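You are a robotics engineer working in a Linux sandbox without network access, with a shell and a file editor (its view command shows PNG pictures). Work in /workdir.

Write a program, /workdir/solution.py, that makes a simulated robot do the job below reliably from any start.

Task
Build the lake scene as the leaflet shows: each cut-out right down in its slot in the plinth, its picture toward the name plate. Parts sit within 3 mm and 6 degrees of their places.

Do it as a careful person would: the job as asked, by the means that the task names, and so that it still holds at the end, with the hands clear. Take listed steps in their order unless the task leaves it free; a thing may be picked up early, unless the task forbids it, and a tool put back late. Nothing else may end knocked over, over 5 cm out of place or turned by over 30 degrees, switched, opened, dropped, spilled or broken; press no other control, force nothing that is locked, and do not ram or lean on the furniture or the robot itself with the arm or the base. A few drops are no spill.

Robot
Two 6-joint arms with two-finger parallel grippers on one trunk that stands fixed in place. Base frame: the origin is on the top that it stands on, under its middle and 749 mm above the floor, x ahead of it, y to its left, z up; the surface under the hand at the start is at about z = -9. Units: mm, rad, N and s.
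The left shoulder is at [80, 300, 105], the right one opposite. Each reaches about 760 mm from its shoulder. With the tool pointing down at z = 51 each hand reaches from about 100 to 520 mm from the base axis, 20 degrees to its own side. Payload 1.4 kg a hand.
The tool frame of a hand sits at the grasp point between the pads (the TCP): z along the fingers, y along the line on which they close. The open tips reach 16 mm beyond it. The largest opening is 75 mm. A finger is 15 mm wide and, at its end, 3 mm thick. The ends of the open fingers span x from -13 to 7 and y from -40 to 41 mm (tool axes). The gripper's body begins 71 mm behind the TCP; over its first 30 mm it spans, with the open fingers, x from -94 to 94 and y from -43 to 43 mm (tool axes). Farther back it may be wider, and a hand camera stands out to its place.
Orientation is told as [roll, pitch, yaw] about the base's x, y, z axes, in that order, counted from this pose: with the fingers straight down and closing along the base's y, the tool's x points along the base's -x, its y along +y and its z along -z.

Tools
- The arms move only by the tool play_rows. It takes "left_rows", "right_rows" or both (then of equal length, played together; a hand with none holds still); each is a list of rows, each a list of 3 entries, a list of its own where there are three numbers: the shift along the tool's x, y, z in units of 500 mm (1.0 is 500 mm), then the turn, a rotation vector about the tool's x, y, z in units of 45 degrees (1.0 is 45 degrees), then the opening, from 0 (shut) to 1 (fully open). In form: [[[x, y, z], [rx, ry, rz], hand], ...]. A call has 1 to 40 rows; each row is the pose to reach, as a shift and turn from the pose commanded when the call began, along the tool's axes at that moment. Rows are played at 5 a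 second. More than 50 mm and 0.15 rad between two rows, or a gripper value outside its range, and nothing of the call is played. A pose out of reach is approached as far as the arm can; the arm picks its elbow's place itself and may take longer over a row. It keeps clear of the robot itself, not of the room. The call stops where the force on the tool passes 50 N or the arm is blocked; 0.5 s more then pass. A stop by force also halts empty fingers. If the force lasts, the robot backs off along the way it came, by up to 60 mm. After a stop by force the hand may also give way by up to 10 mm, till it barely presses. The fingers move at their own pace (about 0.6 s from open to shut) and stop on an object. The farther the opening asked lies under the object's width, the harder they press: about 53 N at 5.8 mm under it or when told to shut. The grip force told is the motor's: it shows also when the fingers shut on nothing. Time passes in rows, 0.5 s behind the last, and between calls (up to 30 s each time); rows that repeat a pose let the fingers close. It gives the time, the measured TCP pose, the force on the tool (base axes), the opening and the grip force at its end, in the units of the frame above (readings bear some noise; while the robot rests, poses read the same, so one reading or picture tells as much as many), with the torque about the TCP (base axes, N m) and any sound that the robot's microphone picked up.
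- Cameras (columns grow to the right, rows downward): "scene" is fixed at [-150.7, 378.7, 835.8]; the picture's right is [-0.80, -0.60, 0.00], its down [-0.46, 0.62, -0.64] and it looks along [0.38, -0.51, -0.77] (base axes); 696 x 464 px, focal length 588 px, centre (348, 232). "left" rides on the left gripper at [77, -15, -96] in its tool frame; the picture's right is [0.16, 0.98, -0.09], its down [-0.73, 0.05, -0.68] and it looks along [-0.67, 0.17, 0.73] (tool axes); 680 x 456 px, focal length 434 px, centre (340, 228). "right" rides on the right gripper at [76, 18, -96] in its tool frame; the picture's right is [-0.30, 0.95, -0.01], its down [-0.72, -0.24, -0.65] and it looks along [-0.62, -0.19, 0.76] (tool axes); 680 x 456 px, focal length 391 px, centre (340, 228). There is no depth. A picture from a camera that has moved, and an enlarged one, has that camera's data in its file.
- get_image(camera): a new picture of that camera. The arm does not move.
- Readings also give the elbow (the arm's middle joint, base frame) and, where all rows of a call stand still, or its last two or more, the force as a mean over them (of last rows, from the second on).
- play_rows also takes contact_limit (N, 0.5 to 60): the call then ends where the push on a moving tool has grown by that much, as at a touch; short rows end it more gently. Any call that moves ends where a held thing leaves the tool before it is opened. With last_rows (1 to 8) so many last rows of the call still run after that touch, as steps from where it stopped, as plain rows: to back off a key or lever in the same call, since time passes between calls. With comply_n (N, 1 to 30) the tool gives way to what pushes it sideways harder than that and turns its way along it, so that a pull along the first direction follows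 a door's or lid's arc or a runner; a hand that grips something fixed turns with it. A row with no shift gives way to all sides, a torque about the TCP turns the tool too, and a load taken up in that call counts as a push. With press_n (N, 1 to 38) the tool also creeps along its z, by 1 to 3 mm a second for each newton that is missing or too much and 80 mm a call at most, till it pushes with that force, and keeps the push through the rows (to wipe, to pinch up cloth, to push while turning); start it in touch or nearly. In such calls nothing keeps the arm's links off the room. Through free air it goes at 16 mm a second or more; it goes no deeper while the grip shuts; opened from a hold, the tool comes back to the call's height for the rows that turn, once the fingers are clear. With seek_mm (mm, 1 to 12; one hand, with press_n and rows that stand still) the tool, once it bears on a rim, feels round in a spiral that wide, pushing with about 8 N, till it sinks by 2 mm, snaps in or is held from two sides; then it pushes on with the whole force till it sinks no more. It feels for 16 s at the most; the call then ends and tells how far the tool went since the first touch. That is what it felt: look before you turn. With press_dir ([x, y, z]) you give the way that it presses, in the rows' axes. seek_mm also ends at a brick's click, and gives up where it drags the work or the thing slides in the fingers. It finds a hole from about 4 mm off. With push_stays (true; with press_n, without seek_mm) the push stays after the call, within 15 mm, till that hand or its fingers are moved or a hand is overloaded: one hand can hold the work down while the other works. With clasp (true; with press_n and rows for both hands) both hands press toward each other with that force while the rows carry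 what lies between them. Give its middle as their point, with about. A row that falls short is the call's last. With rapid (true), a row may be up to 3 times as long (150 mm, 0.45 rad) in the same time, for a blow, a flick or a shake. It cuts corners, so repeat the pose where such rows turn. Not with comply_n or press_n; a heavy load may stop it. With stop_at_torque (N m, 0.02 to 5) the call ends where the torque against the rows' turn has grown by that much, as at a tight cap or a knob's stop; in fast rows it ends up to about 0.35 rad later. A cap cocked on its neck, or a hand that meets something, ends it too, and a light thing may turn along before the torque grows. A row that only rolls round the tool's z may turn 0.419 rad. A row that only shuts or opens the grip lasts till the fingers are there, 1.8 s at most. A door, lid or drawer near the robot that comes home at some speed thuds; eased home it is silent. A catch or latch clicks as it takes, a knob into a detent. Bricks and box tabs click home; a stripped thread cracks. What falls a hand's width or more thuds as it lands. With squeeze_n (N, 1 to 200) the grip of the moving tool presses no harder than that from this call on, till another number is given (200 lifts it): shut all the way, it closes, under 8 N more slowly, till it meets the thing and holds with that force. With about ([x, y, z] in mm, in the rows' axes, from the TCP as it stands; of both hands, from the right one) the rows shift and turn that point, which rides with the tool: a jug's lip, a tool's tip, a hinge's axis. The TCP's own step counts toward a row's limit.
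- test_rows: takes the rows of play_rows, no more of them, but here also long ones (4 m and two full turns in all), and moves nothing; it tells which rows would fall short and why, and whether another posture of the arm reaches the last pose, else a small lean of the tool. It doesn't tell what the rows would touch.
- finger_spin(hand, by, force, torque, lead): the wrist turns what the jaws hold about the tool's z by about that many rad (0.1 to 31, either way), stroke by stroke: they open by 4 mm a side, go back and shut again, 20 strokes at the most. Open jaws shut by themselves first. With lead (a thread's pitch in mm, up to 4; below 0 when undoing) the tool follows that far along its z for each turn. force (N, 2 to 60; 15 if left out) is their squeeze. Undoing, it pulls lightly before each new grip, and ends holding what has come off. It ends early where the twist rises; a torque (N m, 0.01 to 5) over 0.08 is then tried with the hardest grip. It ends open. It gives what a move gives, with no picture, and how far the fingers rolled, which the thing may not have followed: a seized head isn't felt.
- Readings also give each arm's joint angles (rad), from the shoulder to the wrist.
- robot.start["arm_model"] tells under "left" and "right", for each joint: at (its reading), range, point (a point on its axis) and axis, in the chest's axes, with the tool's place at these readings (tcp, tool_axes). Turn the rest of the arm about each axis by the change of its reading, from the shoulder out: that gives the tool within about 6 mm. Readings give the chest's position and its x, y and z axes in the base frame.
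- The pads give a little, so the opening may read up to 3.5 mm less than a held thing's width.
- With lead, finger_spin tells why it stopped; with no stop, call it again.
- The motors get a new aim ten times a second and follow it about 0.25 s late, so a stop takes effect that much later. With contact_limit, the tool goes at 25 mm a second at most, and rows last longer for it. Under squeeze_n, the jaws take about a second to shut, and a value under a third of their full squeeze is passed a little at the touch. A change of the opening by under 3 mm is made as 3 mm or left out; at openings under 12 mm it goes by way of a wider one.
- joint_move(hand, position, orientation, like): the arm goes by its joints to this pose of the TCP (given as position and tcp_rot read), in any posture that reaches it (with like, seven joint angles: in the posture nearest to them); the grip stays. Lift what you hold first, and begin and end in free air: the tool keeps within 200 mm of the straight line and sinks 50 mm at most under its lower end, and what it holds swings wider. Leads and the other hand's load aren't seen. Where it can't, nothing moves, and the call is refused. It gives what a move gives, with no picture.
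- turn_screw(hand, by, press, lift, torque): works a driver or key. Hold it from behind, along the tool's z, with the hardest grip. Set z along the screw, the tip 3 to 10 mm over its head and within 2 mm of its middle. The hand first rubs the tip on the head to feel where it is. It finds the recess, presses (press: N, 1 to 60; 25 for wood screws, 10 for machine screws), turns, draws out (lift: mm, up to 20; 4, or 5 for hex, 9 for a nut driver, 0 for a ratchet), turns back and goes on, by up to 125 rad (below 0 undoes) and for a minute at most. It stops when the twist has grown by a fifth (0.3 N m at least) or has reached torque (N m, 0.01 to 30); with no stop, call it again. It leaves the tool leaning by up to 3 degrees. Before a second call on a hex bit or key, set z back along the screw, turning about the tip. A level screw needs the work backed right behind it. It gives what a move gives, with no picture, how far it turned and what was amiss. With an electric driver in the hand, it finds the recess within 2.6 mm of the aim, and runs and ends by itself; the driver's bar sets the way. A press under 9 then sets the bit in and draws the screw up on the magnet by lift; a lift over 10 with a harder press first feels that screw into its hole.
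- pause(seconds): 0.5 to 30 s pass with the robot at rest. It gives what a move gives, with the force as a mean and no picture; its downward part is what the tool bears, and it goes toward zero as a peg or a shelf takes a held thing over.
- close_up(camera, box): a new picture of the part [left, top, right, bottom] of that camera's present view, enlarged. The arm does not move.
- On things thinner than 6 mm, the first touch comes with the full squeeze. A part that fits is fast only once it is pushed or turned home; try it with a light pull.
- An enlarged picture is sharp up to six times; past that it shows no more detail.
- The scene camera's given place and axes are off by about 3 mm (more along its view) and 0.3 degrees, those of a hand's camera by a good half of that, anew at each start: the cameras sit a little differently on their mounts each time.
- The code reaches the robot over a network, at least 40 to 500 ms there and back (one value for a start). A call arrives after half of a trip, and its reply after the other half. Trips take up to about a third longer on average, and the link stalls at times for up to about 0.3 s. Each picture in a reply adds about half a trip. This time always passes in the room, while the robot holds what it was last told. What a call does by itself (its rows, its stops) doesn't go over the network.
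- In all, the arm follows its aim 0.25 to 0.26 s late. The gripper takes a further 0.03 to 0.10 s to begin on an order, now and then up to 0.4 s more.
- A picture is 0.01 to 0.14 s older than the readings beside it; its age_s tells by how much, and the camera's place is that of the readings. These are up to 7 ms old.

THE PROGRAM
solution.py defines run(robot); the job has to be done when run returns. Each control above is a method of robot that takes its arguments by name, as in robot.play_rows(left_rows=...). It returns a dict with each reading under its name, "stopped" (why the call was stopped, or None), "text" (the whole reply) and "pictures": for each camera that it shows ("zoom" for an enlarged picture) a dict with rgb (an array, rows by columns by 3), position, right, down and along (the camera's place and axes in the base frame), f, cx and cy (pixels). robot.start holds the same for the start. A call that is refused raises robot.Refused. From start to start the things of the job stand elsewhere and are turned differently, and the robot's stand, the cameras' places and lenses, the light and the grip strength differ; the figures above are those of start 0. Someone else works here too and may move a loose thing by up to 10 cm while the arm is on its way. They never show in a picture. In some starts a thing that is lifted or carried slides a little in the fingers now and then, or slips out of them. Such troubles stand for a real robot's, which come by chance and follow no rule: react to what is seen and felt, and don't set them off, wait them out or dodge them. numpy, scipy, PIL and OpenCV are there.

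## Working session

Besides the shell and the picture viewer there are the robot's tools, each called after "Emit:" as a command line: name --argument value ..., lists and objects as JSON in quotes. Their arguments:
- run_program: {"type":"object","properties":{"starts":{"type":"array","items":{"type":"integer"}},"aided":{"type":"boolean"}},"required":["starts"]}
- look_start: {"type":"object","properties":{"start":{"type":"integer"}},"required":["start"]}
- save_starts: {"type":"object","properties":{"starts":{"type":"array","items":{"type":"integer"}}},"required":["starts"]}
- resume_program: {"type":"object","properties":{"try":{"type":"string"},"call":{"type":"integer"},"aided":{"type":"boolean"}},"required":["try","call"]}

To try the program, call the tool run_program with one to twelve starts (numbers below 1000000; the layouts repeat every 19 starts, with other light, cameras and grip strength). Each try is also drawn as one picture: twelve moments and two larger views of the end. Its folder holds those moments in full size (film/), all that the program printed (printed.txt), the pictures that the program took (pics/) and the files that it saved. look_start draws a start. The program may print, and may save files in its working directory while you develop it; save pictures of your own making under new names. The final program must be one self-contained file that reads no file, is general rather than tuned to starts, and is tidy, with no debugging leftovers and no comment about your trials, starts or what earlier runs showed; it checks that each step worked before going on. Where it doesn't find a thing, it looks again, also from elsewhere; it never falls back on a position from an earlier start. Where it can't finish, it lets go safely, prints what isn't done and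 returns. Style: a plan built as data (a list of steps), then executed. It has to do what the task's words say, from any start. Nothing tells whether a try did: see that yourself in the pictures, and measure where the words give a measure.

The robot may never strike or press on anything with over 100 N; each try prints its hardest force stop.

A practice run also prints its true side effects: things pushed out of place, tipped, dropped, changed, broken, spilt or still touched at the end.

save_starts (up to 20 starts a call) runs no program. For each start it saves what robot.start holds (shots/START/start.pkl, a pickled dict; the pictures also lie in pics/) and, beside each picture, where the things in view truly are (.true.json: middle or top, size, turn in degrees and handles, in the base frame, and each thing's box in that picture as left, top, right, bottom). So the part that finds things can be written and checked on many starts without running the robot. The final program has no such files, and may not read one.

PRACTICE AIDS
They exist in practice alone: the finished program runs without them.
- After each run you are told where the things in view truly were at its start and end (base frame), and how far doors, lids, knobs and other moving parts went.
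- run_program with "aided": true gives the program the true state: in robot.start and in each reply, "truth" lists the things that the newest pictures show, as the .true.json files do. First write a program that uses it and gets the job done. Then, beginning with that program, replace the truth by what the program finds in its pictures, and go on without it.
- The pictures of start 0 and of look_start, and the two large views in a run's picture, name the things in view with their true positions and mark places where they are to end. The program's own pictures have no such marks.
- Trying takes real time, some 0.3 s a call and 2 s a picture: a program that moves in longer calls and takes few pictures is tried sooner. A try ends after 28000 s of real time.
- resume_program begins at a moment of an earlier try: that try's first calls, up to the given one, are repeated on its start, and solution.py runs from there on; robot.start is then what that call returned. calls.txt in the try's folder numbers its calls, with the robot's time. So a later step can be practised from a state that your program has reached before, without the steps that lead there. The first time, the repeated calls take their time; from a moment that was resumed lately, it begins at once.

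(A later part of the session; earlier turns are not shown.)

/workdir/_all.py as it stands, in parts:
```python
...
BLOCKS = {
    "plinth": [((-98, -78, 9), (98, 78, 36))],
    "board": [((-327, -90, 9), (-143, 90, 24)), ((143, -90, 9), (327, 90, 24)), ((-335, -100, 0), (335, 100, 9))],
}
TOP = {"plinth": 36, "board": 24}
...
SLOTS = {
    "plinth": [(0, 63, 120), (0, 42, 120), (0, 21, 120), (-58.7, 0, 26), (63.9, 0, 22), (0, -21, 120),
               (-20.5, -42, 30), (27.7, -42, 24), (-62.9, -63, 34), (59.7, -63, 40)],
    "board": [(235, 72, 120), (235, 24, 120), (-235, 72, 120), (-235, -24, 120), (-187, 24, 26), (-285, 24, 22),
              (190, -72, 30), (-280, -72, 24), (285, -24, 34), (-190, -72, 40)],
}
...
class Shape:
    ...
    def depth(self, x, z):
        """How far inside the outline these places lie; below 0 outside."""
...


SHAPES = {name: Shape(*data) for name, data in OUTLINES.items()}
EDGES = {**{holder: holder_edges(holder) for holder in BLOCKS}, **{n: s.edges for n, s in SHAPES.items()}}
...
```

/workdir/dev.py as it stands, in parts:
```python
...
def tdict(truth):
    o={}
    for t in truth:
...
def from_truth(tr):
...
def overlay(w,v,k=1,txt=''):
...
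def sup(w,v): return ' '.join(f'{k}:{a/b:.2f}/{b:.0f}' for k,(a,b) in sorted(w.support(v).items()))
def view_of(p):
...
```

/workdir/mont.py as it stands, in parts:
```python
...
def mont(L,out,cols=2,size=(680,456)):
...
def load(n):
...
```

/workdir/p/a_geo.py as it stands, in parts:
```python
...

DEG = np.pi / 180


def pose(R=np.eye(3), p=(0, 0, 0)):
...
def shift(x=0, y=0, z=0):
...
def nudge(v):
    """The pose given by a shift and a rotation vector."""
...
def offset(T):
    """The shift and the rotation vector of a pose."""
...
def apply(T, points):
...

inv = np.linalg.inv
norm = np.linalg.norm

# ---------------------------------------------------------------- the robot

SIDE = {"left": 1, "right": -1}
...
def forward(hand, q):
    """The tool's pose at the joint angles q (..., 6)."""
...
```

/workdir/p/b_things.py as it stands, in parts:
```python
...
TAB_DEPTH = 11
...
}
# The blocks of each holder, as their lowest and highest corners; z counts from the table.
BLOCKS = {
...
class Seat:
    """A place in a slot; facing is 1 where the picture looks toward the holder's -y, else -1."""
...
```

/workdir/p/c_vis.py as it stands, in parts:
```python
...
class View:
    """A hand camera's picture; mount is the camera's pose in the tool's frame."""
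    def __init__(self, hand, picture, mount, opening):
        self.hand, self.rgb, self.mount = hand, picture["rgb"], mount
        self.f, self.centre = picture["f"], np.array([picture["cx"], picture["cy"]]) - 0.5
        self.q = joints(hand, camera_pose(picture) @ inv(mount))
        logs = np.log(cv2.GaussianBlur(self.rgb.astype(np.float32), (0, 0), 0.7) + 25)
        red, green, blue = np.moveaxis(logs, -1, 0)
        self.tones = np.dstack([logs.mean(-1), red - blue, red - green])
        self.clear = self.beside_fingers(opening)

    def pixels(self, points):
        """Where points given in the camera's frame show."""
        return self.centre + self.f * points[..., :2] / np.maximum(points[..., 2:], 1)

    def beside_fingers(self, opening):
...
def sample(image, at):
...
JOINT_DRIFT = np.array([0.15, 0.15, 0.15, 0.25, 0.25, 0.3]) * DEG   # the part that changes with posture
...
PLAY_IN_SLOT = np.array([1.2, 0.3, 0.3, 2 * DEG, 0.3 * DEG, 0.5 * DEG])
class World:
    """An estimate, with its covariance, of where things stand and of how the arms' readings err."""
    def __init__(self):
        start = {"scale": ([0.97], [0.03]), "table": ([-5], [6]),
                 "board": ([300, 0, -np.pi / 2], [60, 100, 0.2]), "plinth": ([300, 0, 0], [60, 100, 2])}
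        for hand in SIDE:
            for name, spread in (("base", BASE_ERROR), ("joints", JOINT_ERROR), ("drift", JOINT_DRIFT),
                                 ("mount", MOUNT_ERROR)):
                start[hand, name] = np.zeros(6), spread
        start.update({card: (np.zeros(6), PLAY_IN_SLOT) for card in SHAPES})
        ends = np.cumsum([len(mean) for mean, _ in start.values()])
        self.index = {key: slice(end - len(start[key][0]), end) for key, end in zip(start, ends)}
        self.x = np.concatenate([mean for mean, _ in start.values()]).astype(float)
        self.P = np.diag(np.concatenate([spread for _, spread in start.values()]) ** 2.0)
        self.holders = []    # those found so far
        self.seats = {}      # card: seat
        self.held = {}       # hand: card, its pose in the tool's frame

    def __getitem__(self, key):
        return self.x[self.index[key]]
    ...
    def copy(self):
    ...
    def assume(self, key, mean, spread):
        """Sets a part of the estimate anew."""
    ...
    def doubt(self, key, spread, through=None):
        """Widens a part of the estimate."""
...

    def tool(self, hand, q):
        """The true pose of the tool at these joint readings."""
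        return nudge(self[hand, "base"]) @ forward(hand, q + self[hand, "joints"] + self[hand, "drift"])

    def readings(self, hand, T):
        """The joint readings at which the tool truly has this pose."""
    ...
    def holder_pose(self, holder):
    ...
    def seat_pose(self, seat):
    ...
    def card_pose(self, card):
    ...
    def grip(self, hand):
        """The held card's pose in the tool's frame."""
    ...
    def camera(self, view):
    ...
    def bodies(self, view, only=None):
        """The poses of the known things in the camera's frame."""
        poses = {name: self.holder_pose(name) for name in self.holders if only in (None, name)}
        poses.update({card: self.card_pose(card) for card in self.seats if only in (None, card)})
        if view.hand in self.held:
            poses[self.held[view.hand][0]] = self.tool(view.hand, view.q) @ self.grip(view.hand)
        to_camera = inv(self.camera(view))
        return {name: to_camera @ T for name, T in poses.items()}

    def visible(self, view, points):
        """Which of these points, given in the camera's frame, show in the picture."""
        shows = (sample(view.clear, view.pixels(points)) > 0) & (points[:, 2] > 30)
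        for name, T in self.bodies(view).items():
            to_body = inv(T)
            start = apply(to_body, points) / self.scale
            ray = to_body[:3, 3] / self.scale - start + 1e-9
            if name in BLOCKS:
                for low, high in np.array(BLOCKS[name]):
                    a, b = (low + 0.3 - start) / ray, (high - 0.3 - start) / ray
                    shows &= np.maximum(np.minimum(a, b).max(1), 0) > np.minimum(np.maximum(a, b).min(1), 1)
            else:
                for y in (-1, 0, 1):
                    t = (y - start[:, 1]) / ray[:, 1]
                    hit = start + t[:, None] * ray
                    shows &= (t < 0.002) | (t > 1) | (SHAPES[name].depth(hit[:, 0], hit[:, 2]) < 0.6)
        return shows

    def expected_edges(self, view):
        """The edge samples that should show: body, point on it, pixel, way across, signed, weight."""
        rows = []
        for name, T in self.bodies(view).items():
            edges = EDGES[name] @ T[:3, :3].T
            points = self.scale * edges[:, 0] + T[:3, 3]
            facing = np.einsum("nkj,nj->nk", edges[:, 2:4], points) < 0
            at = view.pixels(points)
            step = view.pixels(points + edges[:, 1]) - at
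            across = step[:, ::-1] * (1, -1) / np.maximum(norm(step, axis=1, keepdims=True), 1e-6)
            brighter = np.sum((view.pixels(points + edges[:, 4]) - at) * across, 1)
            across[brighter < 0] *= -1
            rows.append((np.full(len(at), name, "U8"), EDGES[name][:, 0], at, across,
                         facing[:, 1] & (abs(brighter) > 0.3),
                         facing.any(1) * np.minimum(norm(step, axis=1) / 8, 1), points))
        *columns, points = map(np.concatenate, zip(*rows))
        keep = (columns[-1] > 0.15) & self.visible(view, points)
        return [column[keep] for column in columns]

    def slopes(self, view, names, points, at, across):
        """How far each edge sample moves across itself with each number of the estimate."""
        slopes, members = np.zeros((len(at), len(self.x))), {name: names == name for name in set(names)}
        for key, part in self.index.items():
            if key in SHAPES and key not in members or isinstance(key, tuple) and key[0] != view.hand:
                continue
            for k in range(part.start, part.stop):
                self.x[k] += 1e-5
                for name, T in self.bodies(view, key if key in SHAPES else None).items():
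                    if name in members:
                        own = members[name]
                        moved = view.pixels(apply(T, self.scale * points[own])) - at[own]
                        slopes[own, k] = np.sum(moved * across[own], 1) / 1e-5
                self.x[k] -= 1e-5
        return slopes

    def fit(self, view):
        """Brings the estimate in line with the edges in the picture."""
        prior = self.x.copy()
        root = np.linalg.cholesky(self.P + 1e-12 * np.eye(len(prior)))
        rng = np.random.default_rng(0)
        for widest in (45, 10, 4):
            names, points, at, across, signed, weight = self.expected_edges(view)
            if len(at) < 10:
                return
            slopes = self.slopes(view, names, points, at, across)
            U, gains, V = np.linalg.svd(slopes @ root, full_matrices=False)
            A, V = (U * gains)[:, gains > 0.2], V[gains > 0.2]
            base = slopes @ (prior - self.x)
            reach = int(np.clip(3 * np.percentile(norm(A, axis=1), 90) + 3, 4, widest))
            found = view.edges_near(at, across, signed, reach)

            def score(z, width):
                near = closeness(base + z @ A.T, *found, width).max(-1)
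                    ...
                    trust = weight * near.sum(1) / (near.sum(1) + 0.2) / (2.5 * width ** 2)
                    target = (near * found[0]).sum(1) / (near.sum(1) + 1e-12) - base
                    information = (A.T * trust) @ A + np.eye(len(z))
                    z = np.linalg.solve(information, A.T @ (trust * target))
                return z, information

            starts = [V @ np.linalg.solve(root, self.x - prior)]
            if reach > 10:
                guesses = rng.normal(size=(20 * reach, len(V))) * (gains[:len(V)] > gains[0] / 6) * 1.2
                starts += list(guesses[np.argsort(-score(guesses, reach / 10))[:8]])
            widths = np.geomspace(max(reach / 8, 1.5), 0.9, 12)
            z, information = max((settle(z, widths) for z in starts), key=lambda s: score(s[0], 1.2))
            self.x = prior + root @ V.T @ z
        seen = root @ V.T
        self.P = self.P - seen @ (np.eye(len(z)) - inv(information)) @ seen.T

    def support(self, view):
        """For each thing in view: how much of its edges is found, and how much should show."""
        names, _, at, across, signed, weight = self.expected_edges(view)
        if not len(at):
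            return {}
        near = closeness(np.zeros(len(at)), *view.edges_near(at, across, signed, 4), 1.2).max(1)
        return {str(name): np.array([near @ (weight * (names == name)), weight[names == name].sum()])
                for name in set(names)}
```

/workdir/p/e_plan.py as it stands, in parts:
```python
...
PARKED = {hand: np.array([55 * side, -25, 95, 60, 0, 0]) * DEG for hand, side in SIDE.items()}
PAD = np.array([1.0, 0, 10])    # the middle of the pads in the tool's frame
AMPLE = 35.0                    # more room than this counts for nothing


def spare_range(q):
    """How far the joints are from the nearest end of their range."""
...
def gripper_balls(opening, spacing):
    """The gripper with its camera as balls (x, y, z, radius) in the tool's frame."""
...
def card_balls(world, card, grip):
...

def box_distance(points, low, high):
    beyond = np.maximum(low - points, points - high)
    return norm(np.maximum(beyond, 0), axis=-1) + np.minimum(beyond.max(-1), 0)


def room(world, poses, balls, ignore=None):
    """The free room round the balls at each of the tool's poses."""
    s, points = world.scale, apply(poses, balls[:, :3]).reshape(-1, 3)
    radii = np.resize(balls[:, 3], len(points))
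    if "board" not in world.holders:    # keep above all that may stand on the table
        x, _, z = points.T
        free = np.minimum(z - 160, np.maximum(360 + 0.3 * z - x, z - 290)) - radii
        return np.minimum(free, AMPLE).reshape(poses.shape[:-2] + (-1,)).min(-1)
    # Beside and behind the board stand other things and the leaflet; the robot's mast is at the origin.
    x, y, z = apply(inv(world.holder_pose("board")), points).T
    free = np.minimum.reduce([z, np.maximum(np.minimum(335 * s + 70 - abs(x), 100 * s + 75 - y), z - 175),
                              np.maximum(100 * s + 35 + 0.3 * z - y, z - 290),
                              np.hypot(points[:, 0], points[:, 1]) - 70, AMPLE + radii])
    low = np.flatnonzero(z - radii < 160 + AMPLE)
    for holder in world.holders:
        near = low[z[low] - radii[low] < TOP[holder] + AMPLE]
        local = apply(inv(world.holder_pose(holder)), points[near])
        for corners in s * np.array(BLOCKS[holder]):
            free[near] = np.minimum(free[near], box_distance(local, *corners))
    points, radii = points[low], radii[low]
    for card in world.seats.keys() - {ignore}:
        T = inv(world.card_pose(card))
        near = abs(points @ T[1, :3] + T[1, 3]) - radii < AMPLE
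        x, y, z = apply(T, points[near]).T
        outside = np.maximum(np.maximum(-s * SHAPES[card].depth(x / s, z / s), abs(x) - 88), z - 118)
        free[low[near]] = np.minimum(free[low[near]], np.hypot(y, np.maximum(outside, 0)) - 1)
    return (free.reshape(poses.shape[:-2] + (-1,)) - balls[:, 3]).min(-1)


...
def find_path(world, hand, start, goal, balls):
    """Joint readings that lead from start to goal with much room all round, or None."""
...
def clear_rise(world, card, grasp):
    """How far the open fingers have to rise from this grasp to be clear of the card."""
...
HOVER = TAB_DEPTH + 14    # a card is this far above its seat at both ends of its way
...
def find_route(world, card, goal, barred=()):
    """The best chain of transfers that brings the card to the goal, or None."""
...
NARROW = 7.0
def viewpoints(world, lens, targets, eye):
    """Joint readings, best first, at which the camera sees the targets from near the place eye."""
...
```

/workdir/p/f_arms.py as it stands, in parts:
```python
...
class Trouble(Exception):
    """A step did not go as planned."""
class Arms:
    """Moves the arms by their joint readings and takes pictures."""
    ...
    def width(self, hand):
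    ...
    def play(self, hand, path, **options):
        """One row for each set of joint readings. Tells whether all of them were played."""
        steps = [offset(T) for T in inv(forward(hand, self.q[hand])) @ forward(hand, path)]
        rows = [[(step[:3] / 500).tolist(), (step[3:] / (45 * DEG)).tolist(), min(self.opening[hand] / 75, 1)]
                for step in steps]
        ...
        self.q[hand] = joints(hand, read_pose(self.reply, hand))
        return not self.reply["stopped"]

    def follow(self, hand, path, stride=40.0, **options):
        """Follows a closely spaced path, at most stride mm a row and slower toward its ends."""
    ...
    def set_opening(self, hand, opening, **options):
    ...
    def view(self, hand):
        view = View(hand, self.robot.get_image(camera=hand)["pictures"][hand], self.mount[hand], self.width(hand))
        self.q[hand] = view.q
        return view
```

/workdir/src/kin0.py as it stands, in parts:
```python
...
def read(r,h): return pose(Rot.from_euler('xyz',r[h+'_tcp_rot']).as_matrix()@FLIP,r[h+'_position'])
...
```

```bash
cd /workdir && python3 - <<'EOF'
s=open('p/c_vis.py').read()
s=s.replace('''        self.clear = self.beside_fingers(opening)
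''','''        self.clear = self.beside_fingers(opening)
        # The commonest tint outside the wood is that of the grey table: the light's colour cast.
        tints = self.tones[::4, ::4, 1:][(self.clear[::4, ::4] > 0) & (self.rgb[::4, ::4].max(-1) < 250)]
        self.tones[..., 1:] -= np.median(tints[tints[:, 0] < np.percentile(tints[:, 0], 15) + 0.15], 0)
''')
s=s.replace('''        if view.hand in self.held:
            poses[''','''        if view.hand in self.held and only in (None, self.held[view.hand][0]):
            poses[''')
s=s.replace('''    def expected_edges(self, view):''','''    def expected_edges(self, view, only=None):''')
s=s.replace('''        for name, T in self.bodies(view).items():
            edges = EDGES''','''        for name, T in self.bodies(view, only).items():
            edges = EDGES''')
s=s.replace('''    def slopes(self, view, names, points, at, across):''','''    def slopes(self, view, names, points, at, across, only):''')
s=s.replace('''            if key in SHAPES and key not in members or isinstance(key, tuple) and key[0] != view.hand:
''','''            unseen = key[0] != view.hand if isinstance(key, tuple) else key in SHAPES and key not in members
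            if unseen or only not in (None, key):
''')
s=s.replace('''    def fit(self, view):
        """Brings the estimate in line with the edges in the picture."""''','''    def fit(self, view, only=None, search=30):
        """Brings the estimate, or that of one card only, in line with the edges in the picture."""''')
s=s.replace('for widest in (45, 10, 4):','for widest in (search, 10, 4):')
s=s.replace('signed, weight = self.expected_edges(view)\n            if len(at) < 10','signed, weight = self.expected_edges(view, only)\n            if len(at) < 10')
s=s.replace('self.slopes(view, names, points, at, across)','self.slopes(view, names, points, at, across, only)')
s=s.replace('''                guesses = rng.normal(size=(20 * reach, len(V))) * (gains[:len(V)] > gains[0] / 6) * 1.2
''','''                spread = np.minimum(1.2, reach / 3 * np.sqrt(len(at) / (gains[0] * gains[:len(V)])))
                spread *= gains[:len(V)] > gains[0] / 6
                guesses = starts[0] + rng.normal(size=(20 * reach, len(V))) * spread
''')
s=s.replace('''    def support(self, view):''','''    def support(self, view, only=None):''').replace('''signed, weight = self.expected_edges(view)
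        if not len''','''signed, weight = self.expected_edges(view, only)
        if not len''')
s=s.replace('''        self.held = {}       # hand: card, its pose in the tool's frame
''','''        self.held = {}       # hand: card, its pose in the tool's frame
        self.last_q = {}     # hand: its joint readings at its last picture
''')
s=s.replace('''    def tool(self, hand, q):''','''    def advance(self, view):
        """Allows for what may have changed since this hand's last picture."""
        kept = 0.99 * np.exp(-norm(view.q - self.last_q.get(view.hand, view.q)))
        part = self.index[view.hand, "drift"]
        self.x[part] *= kept
        self.P[part] *= kept
        self.P[:, part] *= kept
        self.doubt((view.hand, "drift"), JOINT_DRIFT * np.sqrt(1 - kept ** 2))
        for holder in self.holders:
            self.doubt(holder, [0.3, 0.3, 0.1 * DEG])
        for card in self.seats:
            self.doubt(card, PLAY_IN_SLOT * (0.1, 0.03, 0.03, 0.15, 0.03, 0.03))
        self.last_q[view.hand] = view.q

    def tool(self, hand, q):''')
open('p/c_vis.py','w').write(s)
EOF
cat > p/d_find.py <<'EOF'
# ---------------------------------------------------------------- finding things

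def evidence(support):
    """Above 0 where more than half of the expected edges are found."""
    return sum(found - 0.5 * expected for found, expected in support.values())


def share_found(support, name, least=12):
    """The share of a thing's edges that is found, or None if too little of it is in view."""
    found, expected = support.get(name, (0, 0))
    return found / expected if expected >= least else None


def top_pattern(holder, x, y):
    """A holder's top at the given places of its frame: wood against its surroundings, and slots."""
    wood, slots = np.zeros((2,) + x.shape, np.float32)
    for low, high in np.array(BLOCKS[holder]):
        if high[2] == TOP[holder]:
            outside = box_distance(np.stack([x, y], -1), low[:2], high[:2])
            wood += 2.0 * (outside < 0) - (outside < 20)
    for slot_x, slot_y, tab in SLOTS[holder] * (holder == "plinth"):
        across = ((y - slot_y) / 5) ** 2
        slots += (abs(x - slot_x) < tab / 2) * (1 - across) * np.exp(-across / 2)
    return np.dstack([wood, 5 * slots])


def likely_places(world, view, holder, count=6, cell=3.0):
    """Where the holder may stand, as (x, y, yaw), by matching its top to the picture as seen from above."""
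    reach, yaws = ((130, np.arange(0, 360, 4)) if holder == "plinth" else (370, np.arange(-120, -59, 3)))
    middle, span = ((290, 0), (200, 320)) if holder == "plinth" else (world["plinth"][:2], (140, 140))
    xs, ys = (m + np.arange(-r - reach, r + reach, cell) for m, r in zip(middle, span))
    ground = np.stack(np.meshgrid(xs, ys, world["table"] + world.scale * TOP[holder], indexing="ij"), -1)
    points = apply(inv(world.camera(view)), ground[:, :, 0])
    tones = sample(cv2.blur(view.tones, (3, 3)), view.pixels(points))
    shows = (sample(view.clear, view.pixels(points)) > 0) & (points[..., 2] > 30)
    wood = np.clip((tones[..., 1] - 0.15) / 0.15, 0, 1)
    dark = np.clip(cv2.morphologyEx(tones[..., 0].copy(), cv2.MORPH_BLACKHAT, np.ones((4, 4))) / 0.5 - 0.2, 0, 1)
    wood = cv2.morphologyEx(wood, cv2.MORPH_CLOSE, np.ones((4, 4)))
    seen = (np.dstack([wood - 0.45, 3 * dark * wood]) * shows[..., None]).astype(np.float32)
    x, y = np.meshgrid(*[np.arange(-reach, reach, cell) / world.scale] * 2, indexing="ij")
    scores = np.array([cv2.matchTemplate(seen, top_pattern(holder, x * np.cos(a) + y * np.sin(a),
                                                           y * np.cos(a) - x * np.sin(a)), cv2.TM_CCORR)
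                       for a in yaws * DEG])
    for _ in range(count):
        k, i, j = np.unravel_index(scores.argmax(), scores.shape)
        yield xs[i] + reach, ys[j] + reach, yaws[k] * DEG
        scores[np.cos((yaws - yaws[k]) * DEG) > 0.97, max(i - 4, 0):i + 5, max(j - 4, 0):j + 5] = -np.inf


def find_holder(world, view, holder):
    """The estimate with this holder found anew in the picture, or None."""
    trials = []
    for place in likely_places(world, view, holder):
        trial = world.copy()
        trial.assume(holder, place, [40, 40, 10 * DEG])
        trial.holders = sorted({holder, *world.holders})
        trial.fit(view, search=24)
        support = trial.support(view)
        if (share_found(support, holder, 60) or 0) > 0.7:
            trials.append((evidence(support), trial))
    return max(trials, key=lambda trial: trial[0])[1] if trials else None


def outline_evidence(world, view, card, seat):
    """How well this card's outline, in this seat, fits the picture; and the estimate with it there."""
    trial = world.copy()
    trial.seats = {other: s for other, s in world.seats.items()
                   if (s.holder, s.x, s.y) != (seat.holder, seat.x, seat.y)} | {card: seat}
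    trial.assume(card, 0, PLAY_IN_SLOT)
    trial.fit(view, only=card, search=16)
    return evidence(trial.support(view, card)), trial


def face_tones(world, view, card):
    x, z = (a.ravel() for a in np.meshgrid(np.arange(-87, 88, 2.0), np.arange(3, 118, 2.0)))
    inside = SHAPES[card].depth(x, z) > 2.5
    T = world.bodies(view, card)[card]
    side = np.sign(inv(T)[1, 3])
    points = apply(T, world.scale * np.c_[x, 0 * x + 1.1 * side, z][inside])
    steep = abs(points @ T[:3, 1]) / norm(points, axis=1)
    keep = world.visible(view, points)
    return -side, sample(view.tones, view.pixels(points))[keep], (steep * view.f / points[:, 2])[keep]

EOF
python3 - <<'EOF'
s=open('/workdir/p/e_plan.py').read()
a=s.index('def box_distance');b=s.index('def room')
bd=s[a:b];open('/workdir/p/e_plan.py','w').write(s[:a]+s[b:])
g=open('/workdir/p/a_geo.py').read()
g=g.replace('''inv = np.linalg.inv
norm = np.linalg.norm

''',bd).replace("DEG = np.pi / 180\n","DEG = np.pi / 180\ninv, norm = np.linalg.inv, np.linalg.norm\n")
open('/workdir/p/a_geo.py','w').write(g)
EOF
cat > t_find.py <<'EOF'
from dev import *
S=[]
for run in sys.argv[2:]:
    D=load(run);P=D['pics'];tr=tdict(D['truth'])
    for p in P: tr.update(tdict(p['truth']))
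    w0=from_truth(tr);V=[view_of(p) for p in P];o=[];t0=time.time()
    for p,v in zip(P,V):
        if p['tag']!='top': continue
        w=find_holder(World(),v,'plinth')
        if w is None: o.append('none');continue
        e=w['plinth']-w0['plinth'];s=f"P{norm(e[:2]):.0f},{(e[2]/DEG+180)%360-180:.0f} {share_found(w.support(v),'plinth'):.2f}"
        w=find_holder(w,v,'board')
        if w is None: o.append(s+' none');continue
        e=w['board']-w0['board'];o.append(s+f" B{norm(e[:2]):.0f},{e[2]/DEG:.0f} {share_found(w.support(v),'board'):.2f}")
    print(run,'%.0fs'%(time.time()-t0),' | '.join(o),flush=True)
    w=w0.copy()
    for v in V:
        w.advance(v);w.fit(v,search=45)
        for c in SHAPES:
            side,t,res=face_tones(w,v,c)
            if len(t)>20 and res.mean()>.3: S.append((run,c,side,t,res))
pickle.dump(S,open(sys.argv[1],'wb'))
EOF
export OMP_NUM_THREADS=1; (python3 t_find.py /tmp/s1.pkl 10_0 11_22 11_25 11_28 > /tmp/a.txt 2>&1 & python3 t_find.py /tmp/s2.pkl 11_31 11_33 11_36 9_0 > /tmp/b.txt 2>&1; wait); cat /tmp/a.txt /tmp/b.txt
```

```text
10_0 6s P8,-3 0.86 B6,-3 0.76 | P4,-4 0.86 none | P8,0 0.94 none | P8,0 0.92 B8,1 0.71
11_22 5s P6,-2 0.92 none | P9,-2 0.90 none | none | P4,-2 0.96 B1,-1 0.75
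11_25 5s none | P4,0 0.85 none | P2,-0 0.95 none | P9,0 0.89 none
11_28 5s P10,2 0.91 B13,2 0.71 | P9,2 0.81 none | P10,178 0.74 none | P3,-3 0.90 none
11_31 6s P11,4 0.90 B22,4 0.73 | P12,3 0.94 B17,4 0.74 | P4,-0 0.94 B2,0 0.71 | P4,-0 0.90 none
11_33 5s P2,1 0.92 B5,1 0.73 | P6,0 0.86 B5,0 0.73 | P12,-2 0.97 B11,-1 0.72 | P10,-2 0.93 none
11_36 5s P9,1 0.96 B9,1 0.82 | P14,1 0.95 B15,1 0.77 | none | P7,-1 0.89 none
9_0 6s P17,-3 0.92 none | P13,-2 0.93 none | P25,0 0.84 none | P7,0 0.83 none
```

```bash
cd /workdir && python3 - <<'EOF'
from dev import *
S=pickle.load(open('/tmp/s1.pkl','rb'))+pickle.load(open('/tmp/s2.pkl','rb'))
for c in SHAPES:
    for side in(1,-1):
        L=[(t,r) for run,cc,s,t,r in S if cc==c and s==side]
        if not L: continue
        m=np.array([np.median(t,0) for t,r in L])
        col=np.array([np.percentile(norm((np.c_[t[:,1]-.13,t[:,2]-.4*t[:,1]])*(1,2.5),axis=1),75) for t,r in L])
        print(c,side,len(L),'med',m.mean(0),'sd',m.std(0),'col',np.percentile(col,[0,10,50,90,100]))
EOF
```

```text
sky 1 30 med [4.95 0.16 0.04] sd [0.11 0.06 0.02] col [0.08 0.11 0.26 0.35 0.45]
sky -1 6 med [4.6  0.14 0.04] sd [0.06 0.03 0.01] col [0.04 0.04 0.06 0.11 0.12]
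mountain 1 15 med [ 4.54 -0.04  0.11] sd [0.17 0.03 0.02] col [0.31 0.32 0.41 0.45 0.46]
mountain -1 18 med [4.72 0.17 0.07] sd [0.11 0.03 0.01] col [0.03 0.03 0.06 0.09 0.1 ]
hill 1 10 med [ 4.42  0.31 -0.22] sd [0.16 0.09 0.03] col [0.58 0.74 0.98 1.11 1.11]
hill -1 19 med [4.63 0.18 0.07] sd [0.17 0.05 0.01] col [0.03 0.04 0.06 0.14 0.22]
maple 1 24 med [4.48 1.07 0.48] sd [0.17 0.23 0.05] col [0.75 0.79 0.95 1.34 1.38]
maple -1 7 med [4.64 0.18 0.07] sd [0.09 0.03 0.01] col [0.03 0.03 0.07 0.1  0.12]
pine 1 6 med [ 3.99 -0.04 -0.18] sd [0.08 0.05 0.02] col [0.44 0.46 0.5  0.55 0.59]
pine -1 16 med [4.69 0.14 0.05] sd [0.16 0.03 0.01] col [0.04 0.04 0.05 0.06 0.08]
lake 1 7 med [ 4.22 -0.25 -0.23] sd [0.12 0.08 0.05] col [0.47 0.53 0.61 0.74 0.85]
lake -1 16 med [4.53 0.2  0.08] sd [0.19 0.04 0.01] col [0.04 0.04 0.1  0.13 0.14]
boat 1 6 med [4.19 0.57 0.45] sd [0.13 0.14 0.1 ] col [0.6  0.76 1.14 1.31 1.35]
boat -1 14 med [4.65 0.14 0.05] sd [0.14 0.04 0.02] col [0.02 0.03 0.05 0.09 0.11]
swan 1 11 med [4.75 0.12 0.04] sd [0.19 0.04 0.01] col [0.02 0.03 0.04 0.09 0.11]
swan -1 7 med [4.34 0.27 0.1 ] sd [0.11 0.05 0.01] col [0.07 0.09 0.17 0.2  0.2 ]
reed 1 7 med [ 3.98  0.53 -0.05] sd [0.06 0.11 0.04] col [0.65 0.65 0.72 1.12 1.17]
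reed -1 15 med [4.5  0.19 0.07] sd [0.13 0.04 0.01] col [0.04 0.04 0.07 0.13 0.14]
tent 1 6 med [4.25 0.86 0.24] sd [0.1  0.25 0.03] col [0.54 0.58 0.86 1.4  1.44]
tent -1 14 med [4.62 0.14 0.05] sd [0.19 0.03 0.01] col [0.03 0.04 0.05 0.08 0.09]
```

```bash
cd /workdir && python3 - <<'EOF'
s=open('p/d_find.py').read()
s=s[:s.index('def outline_evidence')]
s=s.replace("(share_found(support, holder, 60) or 0) > 0.7:","(share_found(support, holder, 60) or 0) > 0.76:")
s+='''def picture_evidence(world, view, card):
    """Above 0 where the face in view is coloured or plain as the card's facing wants it."""
    shape, T = SHAPES[card], world.bodies(view, card)[card]
    x, z = (a.ravel() for a in np.meshgrid(np.arange(-87, 88, 2.0), np.arange(-50, 0, 2.0) + shape.height))
    side = np.sign(inv(T)[1, 3])
    points = apply(T, world.scale * np.c_[x, np.full(len(x), 1.1 * side), z][(shape.depth(x, z) > 2.5) & (z > 2)])
    points = points[world.visible(view, points)]
    sharpness = abs(points @ T[:3, 1]) / norm(points, axis=1) * view.f / points[:, 2]    # pixels to a mm
    points = points[sharpness > 0.3]
    if card in WHITE_CARDS or len(points) < 15:
        return 0.0
    _, warmth, redness = sample(view.tones, view.pixels(points)).T
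    coloured = np.hypot(warmth - np.clip(warmth, 0.08, 0.3), 2.5 * redness - warmth) > 0.19
    return -side * np.clip(4 * coloured.mean() - 1, -1, 1) * min(len(points) / 12, 20)


def rack_evidence(world, view, slots):
    """For each card, facing and one of these slots that it is made for: how well that fits the picture."""
    scores = {}
    for (x, y, tab), card, facing in itertools.product(slots, SHAPES, (1, -1)):
        if SHAPES[card].tab == tab:
            trial = world.copy()
            trial.seats = {other: seat for other, seat in world.seats.items() if (seat.x, seat.y) != (x, y)}
            trial.stand(card, Seat("board", x, y, facing))
            trial.fit(view, only=card, search=16)
            scores[card, trial.seats[card]] = (evidence(trial.support(view, card))
                                               + picture_evidence(trial, view, card))
    return scores


def best_seating(scores):
    """The likeliest seat of each card, and by how much it beats the next best reading of that slot."""
    seats, margins = {}, {}
    for card, seat in sorted(scores, key=scores.get, reverse=True):
        if card not in seats and all((seat.x, seat.y) != (s.x, s.y) for s in seats.values()):
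            rivals = [score for (c, s), score in scores.items()
                      if (s.x, s.y) == (seat.x, seat.y) and (c, s) != (card, seat) and c not in seats]
            seats[card], margins[card] = seat, scores[card, seat] - max(rivals + [0])
    return seats, margins

'''
open('p/d_find.py','w').write(s)
s=open('p/b_things.py').read()
s=s.replace("# The blocks of each holder",'WHITE_CARDS = {"swan"}    # the others have a coloured picture; all backs are plain\n# The blocks of each holder')
open('p/b_things.py','w').write(s)
s=open('p/c_vis.py').read()
s=s.replace('''    def tool(self, hand, q):''','''    def stand(self, card, seat):
        self.held = {hand: held for hand, held in self.held.items() if held[0] != card}
        self.seats[card] = seat
        self.assume(card, 0, PLAY_IN_SLOT)

    def take(self, hand, card, q):
        """The card goes from its seat into the plane between the fingers."""
        T = inv(self.tool(hand, q)) @ self.card_pose(card)
        normal = np.array([0, np.sign(T[1, 1]), 0])
        up = np.cross(T[:3, 0], normal) / norm(T[::2, 0][:2])
        self.held[hand] = card, pose(np.transpose([np.cross(normal, up), normal, up]), T[:3, 3] * (1, 0, 1))
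        del self.seats[card]
        self.assume(card, 0, np.zeros(6))
        self.doubt_grip(hand, [1, 0.2, 1, 0.5 * DEG, 1.5 * DEG, 0.5 * DEG])

    def doubt_grip(self, hand, spread):
        """Allows for the held card having slid between the pads and turned about them."""
        through = np.eye(6)
        through[:3, 3:] = np.cross(np.eye(3), apply(inv(self.held[hand][1]), PAD[None])[0])
        self.doubt(self.held[hand][0], np.array(spread), through)

    def tool(self, hand, q):''')
s=s.replace('''        self.last_q[view.hand] = view.q
''','''        if view.hand in self.held:
            self.doubt_grip(view.hand, [0.5, 0.05, 0.7, 0.2 * DEG, 1 * DEG, 0.2 * DEG])
        self.last_q[view.hand] = view.q
''')
s=s.replace('''        keep = (columns[-1] > 0.15) & self.visible(view, points)
''','''        keep = (columns[-1] > 0.15) & self.visible(view, points)
        if len(self.seats) + len(self.held) < len(SHAPES):    # unknown cards hide the racks' slots
            keep &= ~((columns[0] == "board") & columns[4])
''')
open('p/c_vis.py','w').write(s)
s=open('p/e_plan.py').read()
s=s.replace("PAD = np.array([1.0, 0, 10])    # the middle of the pads in the tool's frame\n","")
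open('p/e_plan.py','w').write(s)
s=open('p/a_geo.py').read()
s=s.rstrip()+"\nPAD = np.array([1.0, 0, 10])    # the middle of the pads in the tool's frame\n\n"
open('p/a_geo.py','w').write(s)
s=open('p/f_arms.py').read()
s=s.replace('''        return not self.reply["stopped"]''','''        dbg_play(self, hand, path, options)  #DBG
        return not self.reply["stopped"]''')
s=s.replace('''        view = View(hand, self.robot.get_image(camera=hand)["pictures"][hand], self.mount[hand], self.width(hand))
''','''        picture = self.robot.get_image(camera=hand)["pictures"][hand]
        view = View(hand, picture, self.mount[hand], self.width(hand))
        view.args = hand, picture, self.mount[hand], self.width(hand)  #DBG
''')
open('p/f_arms.py','w').write(s)
EOF
cat > p/g_job.py <<'EOF'
# ---------------------------------------------------------------- the job

class Builder:
    def __init__(self, robot):
        self.arms, self.world = Arms(robot), World()
        self.lens = {hand: View(hand, robot.start["pictures"][hand], self.arms.mount[hand], 0) for hand in SIDE}
        self.working = None    # the hand that is not parked
        self.support = {}      # of the last picture

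    # ---- seeing

    def look(self, hand):
        """Takes a picture and brings the estimate in line with it."""
        view = self.arms.view(hand)
        self.world.advance(view)
        before = self.world.copy()
        if self.world.holders:
            self.world.fit(view, search=45)
            self.support = self.world.support(view)
        dbg_look(self, view, before)  #DBG
        return view

    def tool(self, hand):
        return self.world.tool(hand, self.arms.q[hand])

    # ---- moving

    def balls(self, hand):
        balls = gripper_balls(max(self.arms.opening[hand], 2), 18)
        if hand in self.world.held:
            return np.vstack([balls, card_balls(self.world, self.world.held[hand][0], self.world.grip(hand))])
        return balls

    def path_to(self, hand, q):
        if self.working not in (None, hand):
            self.park(self.working)
        self.working = hand
        path = None if spare_range(q) < -2 * DEG else find_path(self.world, hand, self.arms.q[hand], q,
                                                                self.balls(hand))
        if path is None:
            raise Trouble("no free way for the %s hand" % hand)
        return path

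    def travel(self, hand, path):
        if not self.arms.follow(hand, path):
            raise Trouble("stopped on the way: %s" % self.arms.reply["stopped"])

    def park(self, hand):
        self.travel(hand, self.path_to(hand, PARKED[hand]))
        self.working = None

    def approach(self, hand, aim):
        """Goes to the pose that aim() gives, with a look shortly before it gets there."""
        path = self.path_to(hand, self.world.readings(hand, aim()))
        far = np.flatnonzero(norm(forward(hand, path)[:, :3, 3] - forward(hand, path[-1])[:3, 3], axis=1) > 45)
        if len(far) > 1:
            self.travel(hand, path[:far[-1] + 1])
            self.look(hand)
            path = self.path_to(hand, self.world.readings(hand, aim()))
        self.travel(hand, path)
        self.look(hand)

    def line(self, hand, target, stride, **options):
        here = self.tool(hand)
        way = offset(inv(here) @ target)
        count = 1 + int(max(norm(way[:3]), 150 * norm(way[3:])) / stride)
        path = self.world.readings(hand, np.array([here @ nudge(way * (k + 1) / count) for k in range(count)]))
        if spare_range(path).min() < -2 * DEG:
            raise Trouble("out of the %s arm's reach" % hand)
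        return self.arms.play(hand, path, **options)

    def miss(self, hand, target):
        """How far the fingers, or the corners of the held card's tab, are off: across and in the card's plane."""
        points = np.array([(-30, 0, 0), (30, 0, 0), (0, 0, 30.0)])
        if hand in self.world.held:
            half = SHAPES[self.world.held[hand][0]].tab / 2
            points = apply(self.world.grip(hand), np.array([(-half, 0, -TAB_DEPTH), (half, 0, -TAB_DEPTH)]))
        off = apply(inv(target) @ self.tool(hand), points) - points
        return abs(off[:, 1]).max(), norm(off[:, ::2], axis=1).max()

    def settle(self, hand, target, across, within):
        """Corrects the command until the readings show the tool at the target."""
        for _ in range(6):
            if np.all(np.less(self.miss(hand, target), (across, within))):
                break
            self.line(hand, target, 6)

    def view_from(self, hand, targets, eye):
        for q in viewpoints(self.world, self.lens[hand], targets, eye)[:1]:
            self.travel(hand, self.path_to(hand, q))
            return self.look(hand)
        raise Trouble("no viewpoint")

    # ---- the steps

    def raise_hands(self):
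        for hand in SIDE:
            self.travel(hand, np.linspace(self.arms.q[hand], self.arms.q[hand] - (0, 28 * DEG, 0, 0, 0, 0), 30))
            self.arms.opening[hand] = 0
            self.travel(hand, np.linspace(self.arms.q[hand], PARKED[hand], 60))

    def find_holders(self):
        square = np.array([(x, y, 0.0) for x in (-1, 0, 1) for y in (-1, 0, 1)])
        for hand, y in (("right", -50), ("right", -170), ("left", 70), ("left", 190), ("left", -50)):
            self.world = World()
            view = self.view_from(hand, 110 * square + (285, y, 25), (260, y + 130 * SIDE[hand], 370))
            first = find_holder(self.world, view, "plinth")
            if first is None:
                continue
            middle = np.r_[first["plinth"][:2], 25]
            view = self.view_from(hand, 110 * square + middle, middle + (-130, 0, 320))
            first.advance(view)
            first.fit(view, search=45)
            found = (share_found(first.support(view), "plinth", 100) or 0) > 0.8 and find_holder(first, view, "board")
            if found:
                self.world = found
                return
        raise Trouble("the plinth and the racks were not found")

    def read_racks(self):
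        """Finds which card stands in which slot of the racks, and which way round."""
        scores = {}
        for hand in sorted(SIDE, key=lambda hand: hand != self.working):
            slots = [slot for slot in SLOTS["board"] if slot[0] * SIDE[hand] < 0]
            unsure = slots
            eyes = [(110, -140, 260), (110, 130, 270), (-110, -140, 230), (0, -190, 230), (0, 100, 260),
                    (150, -170, 200), (-90, 110, 260)]
            for count, (inward, y, z) in enumerate(eyes):
                board, s = self.world.holder_pose("board"), self.world.scale
                targets = np.array([(x + k * tab / 2, y, 50) for x, y, tab in unsure for k in (-1, 0, 1)])
                eye = apply(board, np.array([[SIDE[hand] * (inward - 235 * s), y, z]]))[0]
                view = self.view_from(hand, apply(board, s * targets), eye)
                for _ in range(2):
                    new = rack_evidence(self.world, view, slots)
                    total = scores | {key: scores.get(key, 0) + score for key, score in new.items()}
                    seats, margins = best_seating(total)
                    if seats == self.world.seats:
                        break
                    self.world.seats = {}
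                    for card, seat in seats.items():
                        self.world.stand(card, seat)
                scores = total
                dbg('margins', {c: round(m) for c, m in margins.items()})  #DBG
                unsure = [(seat.x, seat.y, SHAPES[card].tab) for card, seat in seats.items() if margins[card] < 10]
                if count and not unsure:
                    break
                unsure = unsure if count else slots
        if len(seats) < len(SHAPES) or min(margins.values()) < 3:
            raise Trouble("the cut-outs in the racks could not be told apart")

    def pick(self, card, hand, grasp):
        seat = self.world.seats[card]
        rise = clear_rise(self.world, card, grasp)
        spare = room(self.world, self.world.seat_pose(seat) @ grasp, gripper_balls(NARROW, 8), ignore=card)
        self.arms.opening[hand] = NARROW + np.clip(2 * (spare - 3), 0, 11)

        def aim(height, leaning=True):
            top = self.world.scale * SHAPES[card].height * leaning
            x, y, _ = apply(nudge(self.world[card]), np.array([[0, 0, top]]))[0]
            return self.world.seat_pose(seat) @ shift(x, y * leaning, height) @ grasp

        dbg('== pick', card, hand, seat)  #DBG
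        self.approach(hand, lambda: aim(rise))
        self.settle(hand, aim(rise), 1, 2)
        if not self.line(hand, aim(0), 5, contact_limit=25):
            raise Trouble("the fingers met something beside the %s" % card)
        self.look(hand)
        self.settle(hand, aim(0, False), 0.5, 1.2)
        self.arms.set_opening(hand, 0)
        self.world.doubt(card, PLAY_IN_SLOT * (0.3, 1, 0.3, 1, 1, 0.3))
        self.look(hand)
        self.world.take(hand, card, self.arms.q[hand])
        self.line(hand, shift(z=HOVER) @ self.tool(hand), 4)
        self.world.doubt(seat.holder, [1, 1, 0.5 * DEG])
        self.look(hand)

    def place(self, card, hand, seat):
        def aim(height):
            return self.world.seat_pose(seat) @ shift(z=height) @ inv(self.world.grip(hand))

        def height():
            return (inv(self.world.seat_pose(seat)) @ self.tool(hand) @ self.world.grip(hand))[2, 3]

        dbg('== place', card, hand, seat)  #DBG
        self.seat = seat  #DBG
        self.approach(hand, lambda: aim(HOVER))
        for attempt in range(4):
            for _ in range(4):
                self.settle(hand, aim(TAB_DEPTH + 4), 0.3, 1)
                self.look(hand)
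                if np.all(np.less(self.miss(hand, aim(TAB_DEPTH + 4)), (0.5, 1.6))):
                    break
            self.line(hand, aim(5), 3, contact_limit=20)
            self.look(hand)
            if height() < 8:
                break
            self.line(hand, shift(z=8) @ self.tool(hand), 4)
        else:
            raise Trouble("the %s does not enter its slot" % card)
        self.line(hand, aim(-1.5), 3, contact_limit=20)
        self.look(hand)
        grasp = inv(self.world.grip(hand))
        self.arms.set_opening(hand, NARROW)
        self.world.stand(card, seat)
        self.look(hand)
        self.line(hand, shift(z=clear_rise(self.world, card, grasp)) @ self.tool(hand), 8)
        self.look(hand)

    def put(self, card):
        goal = Seat("plinth", *SLOTS["plinth"][list(SHAPES).index(card)][:2], 1)
        while self.world.seats[card] != goal:
            route = find_route(self.world, card, goal)
            if route is None:
                raise Trouble("no way to bring the %s to its slot" % card)
            self.pick(card, route[0].hand, route[0].grasp)
            self.place(card, route[0].hand, route[0].target)


PLAN = [("raise_hands",), ("find_holders",), ("read_racks",)] + [("put", card) for card in SHAPES]


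def run(robot):
    builder = Builder(robot)
    for step, *arguments in PLAN:
        getattr(builder, step)(*arguments)
    builder.park(builder.working)
EOF
cat > src/dbg.py <<'EOF'

import pickle as _pk, traceback as _tb, time as _tm
np.set_printoptions(precision=1,suppress=True,linewidth=220)
_LOG=[];_LOOKS=[];_N=[0]
def dbg(*a): _LOG.append(' '.join(str(x) for x in a))
def _o(T): return offset(T)/[1,1,1,DEG,DEG,DEG]
def dbg_play(A,h,path,opt):
    r=A.reply;_N[0]+=1;T=forward(h,path[-1]);M=forward(h,A.q[h])
    dbg(f"  c{_N[0]} {h[0]} n{len(path)} t{r['t']:.0f} lag",_o(inv(T)@M),'F',np.array(r[h+'_wrist_force']),'w',r[h+'_width'],opt or '',('STOP '+r['stopped']) if r['stopped'] else '')
def _ws(w):
    d=dict(w.copy().__dict__);d['seats']={c:(s.holder,s.x,s.y,s.facing) for c,s in w.seats.items()};d['P']=d['P'].copy();return d
def dbg_look(B,v,before):
    _N[0]+=1;w=B.world;h=v.hand;pic=dict(v.args[1]);pic['rgb']=cv2.imencode('.jpg',pic['rgb'],[1,96,cv2.IMWRITE_JPEG_SAMPLING_FACTOR,cv2.IMWRITE_JPEG_SAMPLING_FACTOR_444])[1]
    s=' '.join(f'{k[:4]}:{a/b:.2f}/{b:.0f}' for k,(a,b) in sorted(B.support.items()) if b>8)
    if h in w.held:
        c=w.held[h][0];s+=f' | grip {w[c]/[1,1,1,DEG,DEG,DEG]}'
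        if hasattr(B,'seat'):
            e=_o(inv(w.seat_pose(B.seat))@B.tool(h)@w.grip(h))
            if norm(e[:3])<40: s+=f' at {e}'
    dbg(f' L{len(_LOOKS)} c{_N[0]}',s,'dP',(w['plinth']-before['plinth'])/[1,1,DEG],'dB',(w['board']-before['board'])/[1,1,DEG])
    _LOOKS.append(dict(args=(h,pic)+v.args[2:],before=_ws(before),after=_ws(w)))
_run=run
def run(robot):
    t=_tm.process_time()
    try: _run(robot)
    except Exception: dbg(_tb.format_exc());print(_tb.format_exc()[-300:])
    dbg('cpu',_tm.process_time()-t)
    open('log.txt','w').write('\n'.join(_LOG)+'\n');_pk.dump(_LOOKS,open('looks.pkl','wb'))
EOF
cat > mk.sh <<'EOF'
#!/bin/bash
# mk.sh [final]
cd /workdir
if [ "$1" = final ]; then for f in p/[a-z]_*.py; do cat $f; echo; done | grep -v '#DBG' | sed -e :a -e '/^\n*$/{$d;N;ba' -e '}' > solution.py
else (for f in p/[a-z]_*.py; do cat $f; echo; done; cat src/dbg.py) > solution.py; fi
python3 -c "import ast;ast.parse(open('solution.py').read())"; wc -l solution.py
EOF
chmod +x mk.sh; ./mk.sh
cat >> dev.py <<'EOF'
for _n in('dbg','dbg_play','dbg_look'): setattr(_all,_n,lambda *a:None)
def rundir(n):
    a=str(n).split('_'); return glob.glob(f'/workdir/runs/{int(a[0]):03d}_'+('start'+a[1] if len(a)>1 else '*'))[0]
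def looks(n): return pickle.load(open(rundir(n)+'/looks.pkl','rb'))
def mkworld(d):
    w=World();w.__dict__.update({k:v.copy() for k,v in d.items()});w.seats={c:Seat(*s) for c,s in d['seats'].items()};return w
def mkview(l):
    h,pic,m,o=l['args'];pic=dict(pic);pic['rgb']=cv2.imdecode(pic['rgb'],1);return View(h,pic,m,o)
EOF
cat > sl.py <<'EOF'
from dev import *
# sl.py RUN idx...  (suffix r = raw picture) -> pics/m1.png
L=looks(sys.argv[1]);o=[]
for a in sys.argv[2:]:
    l=L[int(a.rstrip('r'))];v=mkview(l)
    o.append(v.rgb if a.endswith('r') else overlay(mkworld(l['after']),v,1,'L'+a))
mont(o,'pics/m1.png',min(len(o),2 if len(o)<=4 else 3),(680,456) if len(o)<=4 else (560,376))
EOF
df -h /workdir | tail -1
```

```text
1141 solution.py
/dev/vda        252G  2.2G   79G   3% /
```

Emit:
run_program --starts '[5]' --aided true

```text
start 5: the program ran to its end; ended at 81 s after 29 calls; force stops 0; side effects: none; picture: runs/012_start5/film.png
truly, at the start (base frame, mm): slotted plinth middle [271.0, -109.0, 17.0], turned 171.0 degrees; sky cut-out middle [368.0, -327.0, 72.0], turned -95.0 degrees; mountain cut-out middle [410.0, 140.0, 56.0], turned -95.0 degrees; hill cut-out middle [319.0, -323.0, 39.0], turned -95.0 degrees; maple cut-out middle [359.0, 96.0, 60.0], turned -95.0 degrees; pine cut-out middle [366.0, 193.0, 55.0], turned 85.0 degrees; lake cut-out middle [314.0, 149.0, 26.0], turned 85.0 degrees; boat cut-out middle [228.0, -269.0, 44.0], turned 85.0 degrees; swan cut-out middle [271.0, 199.0, 34.0], turned -95.0 degrees; reed cut-out middle [266.0, -368.0, 34.0], turned 85.0 degrees; tent cut-out middle [262.0, 108.0, 29.0], turned 85.0 degrees; lake scene work board middle [316.0, -87.0, 6.0], turned -95.0 degrees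; lake scene leaflet middle [586.0, -81.0, 136.0], turned -100.0 degrees
truly, at the end (base frame, mm): slotted plinth middle [271.0, -109.0, 17.0], turned 171.0 degrees; sky cut-out middle [368.0, -327.0, 72.0], turned -95.0 degrees; mountain cut-out middle [410.0, 140.0, 56.0], turned -95.0 degrees; hill cut-out middle [319.0, -323.0, 39.0], turned -95.0 degrees; maple cut-out middle [359.0, 96.0, 60.0], turned -95.0 degrees; pine cut-out middle [366.0, 193.0, 55.0], turned 85.0 degrees; lake cut-out middle [314.0, 149.0, 26.0], turned 85.0 degrees; boat cut-out middle [228.0, -269.0, 44.0], turned 85.0 degrees; reed cut-out middle [266.0, -368.0, 34.0], turned 85.0 degrees; tent cut-out middle [262.0, 108.0, 29.0], turned 85.0 degrees; lake scene work board middle [316.0, -87.0, 6.0], turned -95.0 degrees; label feeder middle [95.0, -760.0, 32.0], turned -95.0 degrees; lake scene leaflet middle [586.0, -81.0, 136.0], turned -100.0 degrees
~~~~^^^^^^^
  File "solution.py", line 1111, in run
    getattr(builder, step)(*arguments)
    ~~~~~~~~~~~~~~~~~~~~~~^^^^^^^^^^^^
  File "solution.py", line 1004, in find_holders
    raise Trouble("the plinth and the racks were not found")
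<run_path>.Trouble: the plinth and the racks were not found
```

```bash
cd /workdir && wc -l p/*; grep -c ' L' runs/012_start5/log.txt; python3 - <<'EOF'
from dev import *
L=looks(12);V=[mkview(l) for l in L];o=[]
for i,v in enumerate(V):
    w=find_holder(World(),v,'plinth')
    print(i,w and sup(w,v))
    if w and i+1<len(V):
        v=V[i+1];w.advance(v);w.fit(v,search=45);print('   next',sup(w,v))
        for pl in list(likely_places(w,v,'board'))[:2]:
            t=w.copy();t.assume('board',pl,[40,40,10*DEG]);t.holders=['board','plinth'];t.fit(v,search=24);print('      ',np.array(pl),t['board'],sup(t,v))
            if len(o)<4: o.append(overlay(t,v))
mont(o,'pics/m1.png')
EOF
```

```text
  108 p/a_geo.py
  121 p/b_things.py
  298 p/c_vis.py
  103 p/d_find.py
  198 p/e_plan.py
   52 p/f_arms.py
  226 p/g_job.py
 1106 total
9
0 plinth:0.89/266
   next plinth:0.89/248
       [312.9  -87.37  -1.68] [312.81 -84.25  -1.68] board:0.73/243 plinth:0.88/248
       [297.9  -81.37  -1.78] [311.97 -84.13  -1.68] board:0.73/242 plinth:0.88/248
1 plinth:0.88/249
   next plinth:0.90/297
       [316.86 -84.61  -1.68] [321.56 -87.46  -1.67] board:0.46/134 plinth:0.90/297
       [331.86 -84.61  -1.73] [322.73 -87.68  -1.67] board:0.45/134 plinth:0.90/297
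2 plinth:0.90/301
   next plinth:0.90/259
       [317.89 -87.01  -1.68] [316.49 -87.62  -1.67] board:0.67/232 plinth:0.90/259
       [302.89 -84.01  -1.73] [302.17 -86.    -1.66] board:0.45/236 plinth:0.90/259
3 plinth:0.91/262
   next plinth:0.63/80
       [329.71 -67.85  -1.68] [321.31 -73.87  -1.7 ] board:0.57/191 plinth:0.64/79
       [326.71 -82.85  -1.68] [321.18 -74.24  -1.7 ] board:0.57/191 plinth:0.64/79
4 plinth:0.95/94
   next plinth:0.93/299
       [337.45 -73.91  -1.73] [337.63 -79.25  -1.68] board:0.75/191 plinth:0.93/299
       [352.45 -73.91  -1.68] [338.89 -79.01  -1.68] board:0.75/191 plinth:0.93/299
5 plinth:0.93/299
   next plinth:0.94/21
       [333.16 -73.54  -1.62] [329.05 -84.49  -1.69] board:0.65/273 plinth:0.97/21
       [330.16 -58.54  -1.62] [332.31 -71.83  -1.68] board:0.50/270 plinth:0.94/21
6 None
7 plinth:0.96/285
   next plinth:0.93/304
       [338.79 -74.49  -1.73] [341.03 -78.7   -1.69] board:0.74/181 plinth:0.93/304
       [353.79 -74.49  -1.68] [342.16 -78.5   -1.69] board:0.74/181 plinth:0.93/303
8 plinth:0.93/304
```

```bash
cd /workdir && sed -i 's/(share_found(support, holder, 60) or 0) > 0.76:/(share_found(support, holder, 60) or 0) > (0.76 if holder == "plinth" else 0.6):/' p/d_find.py && ./mk.sh
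```

```text
1141 solution.py
```

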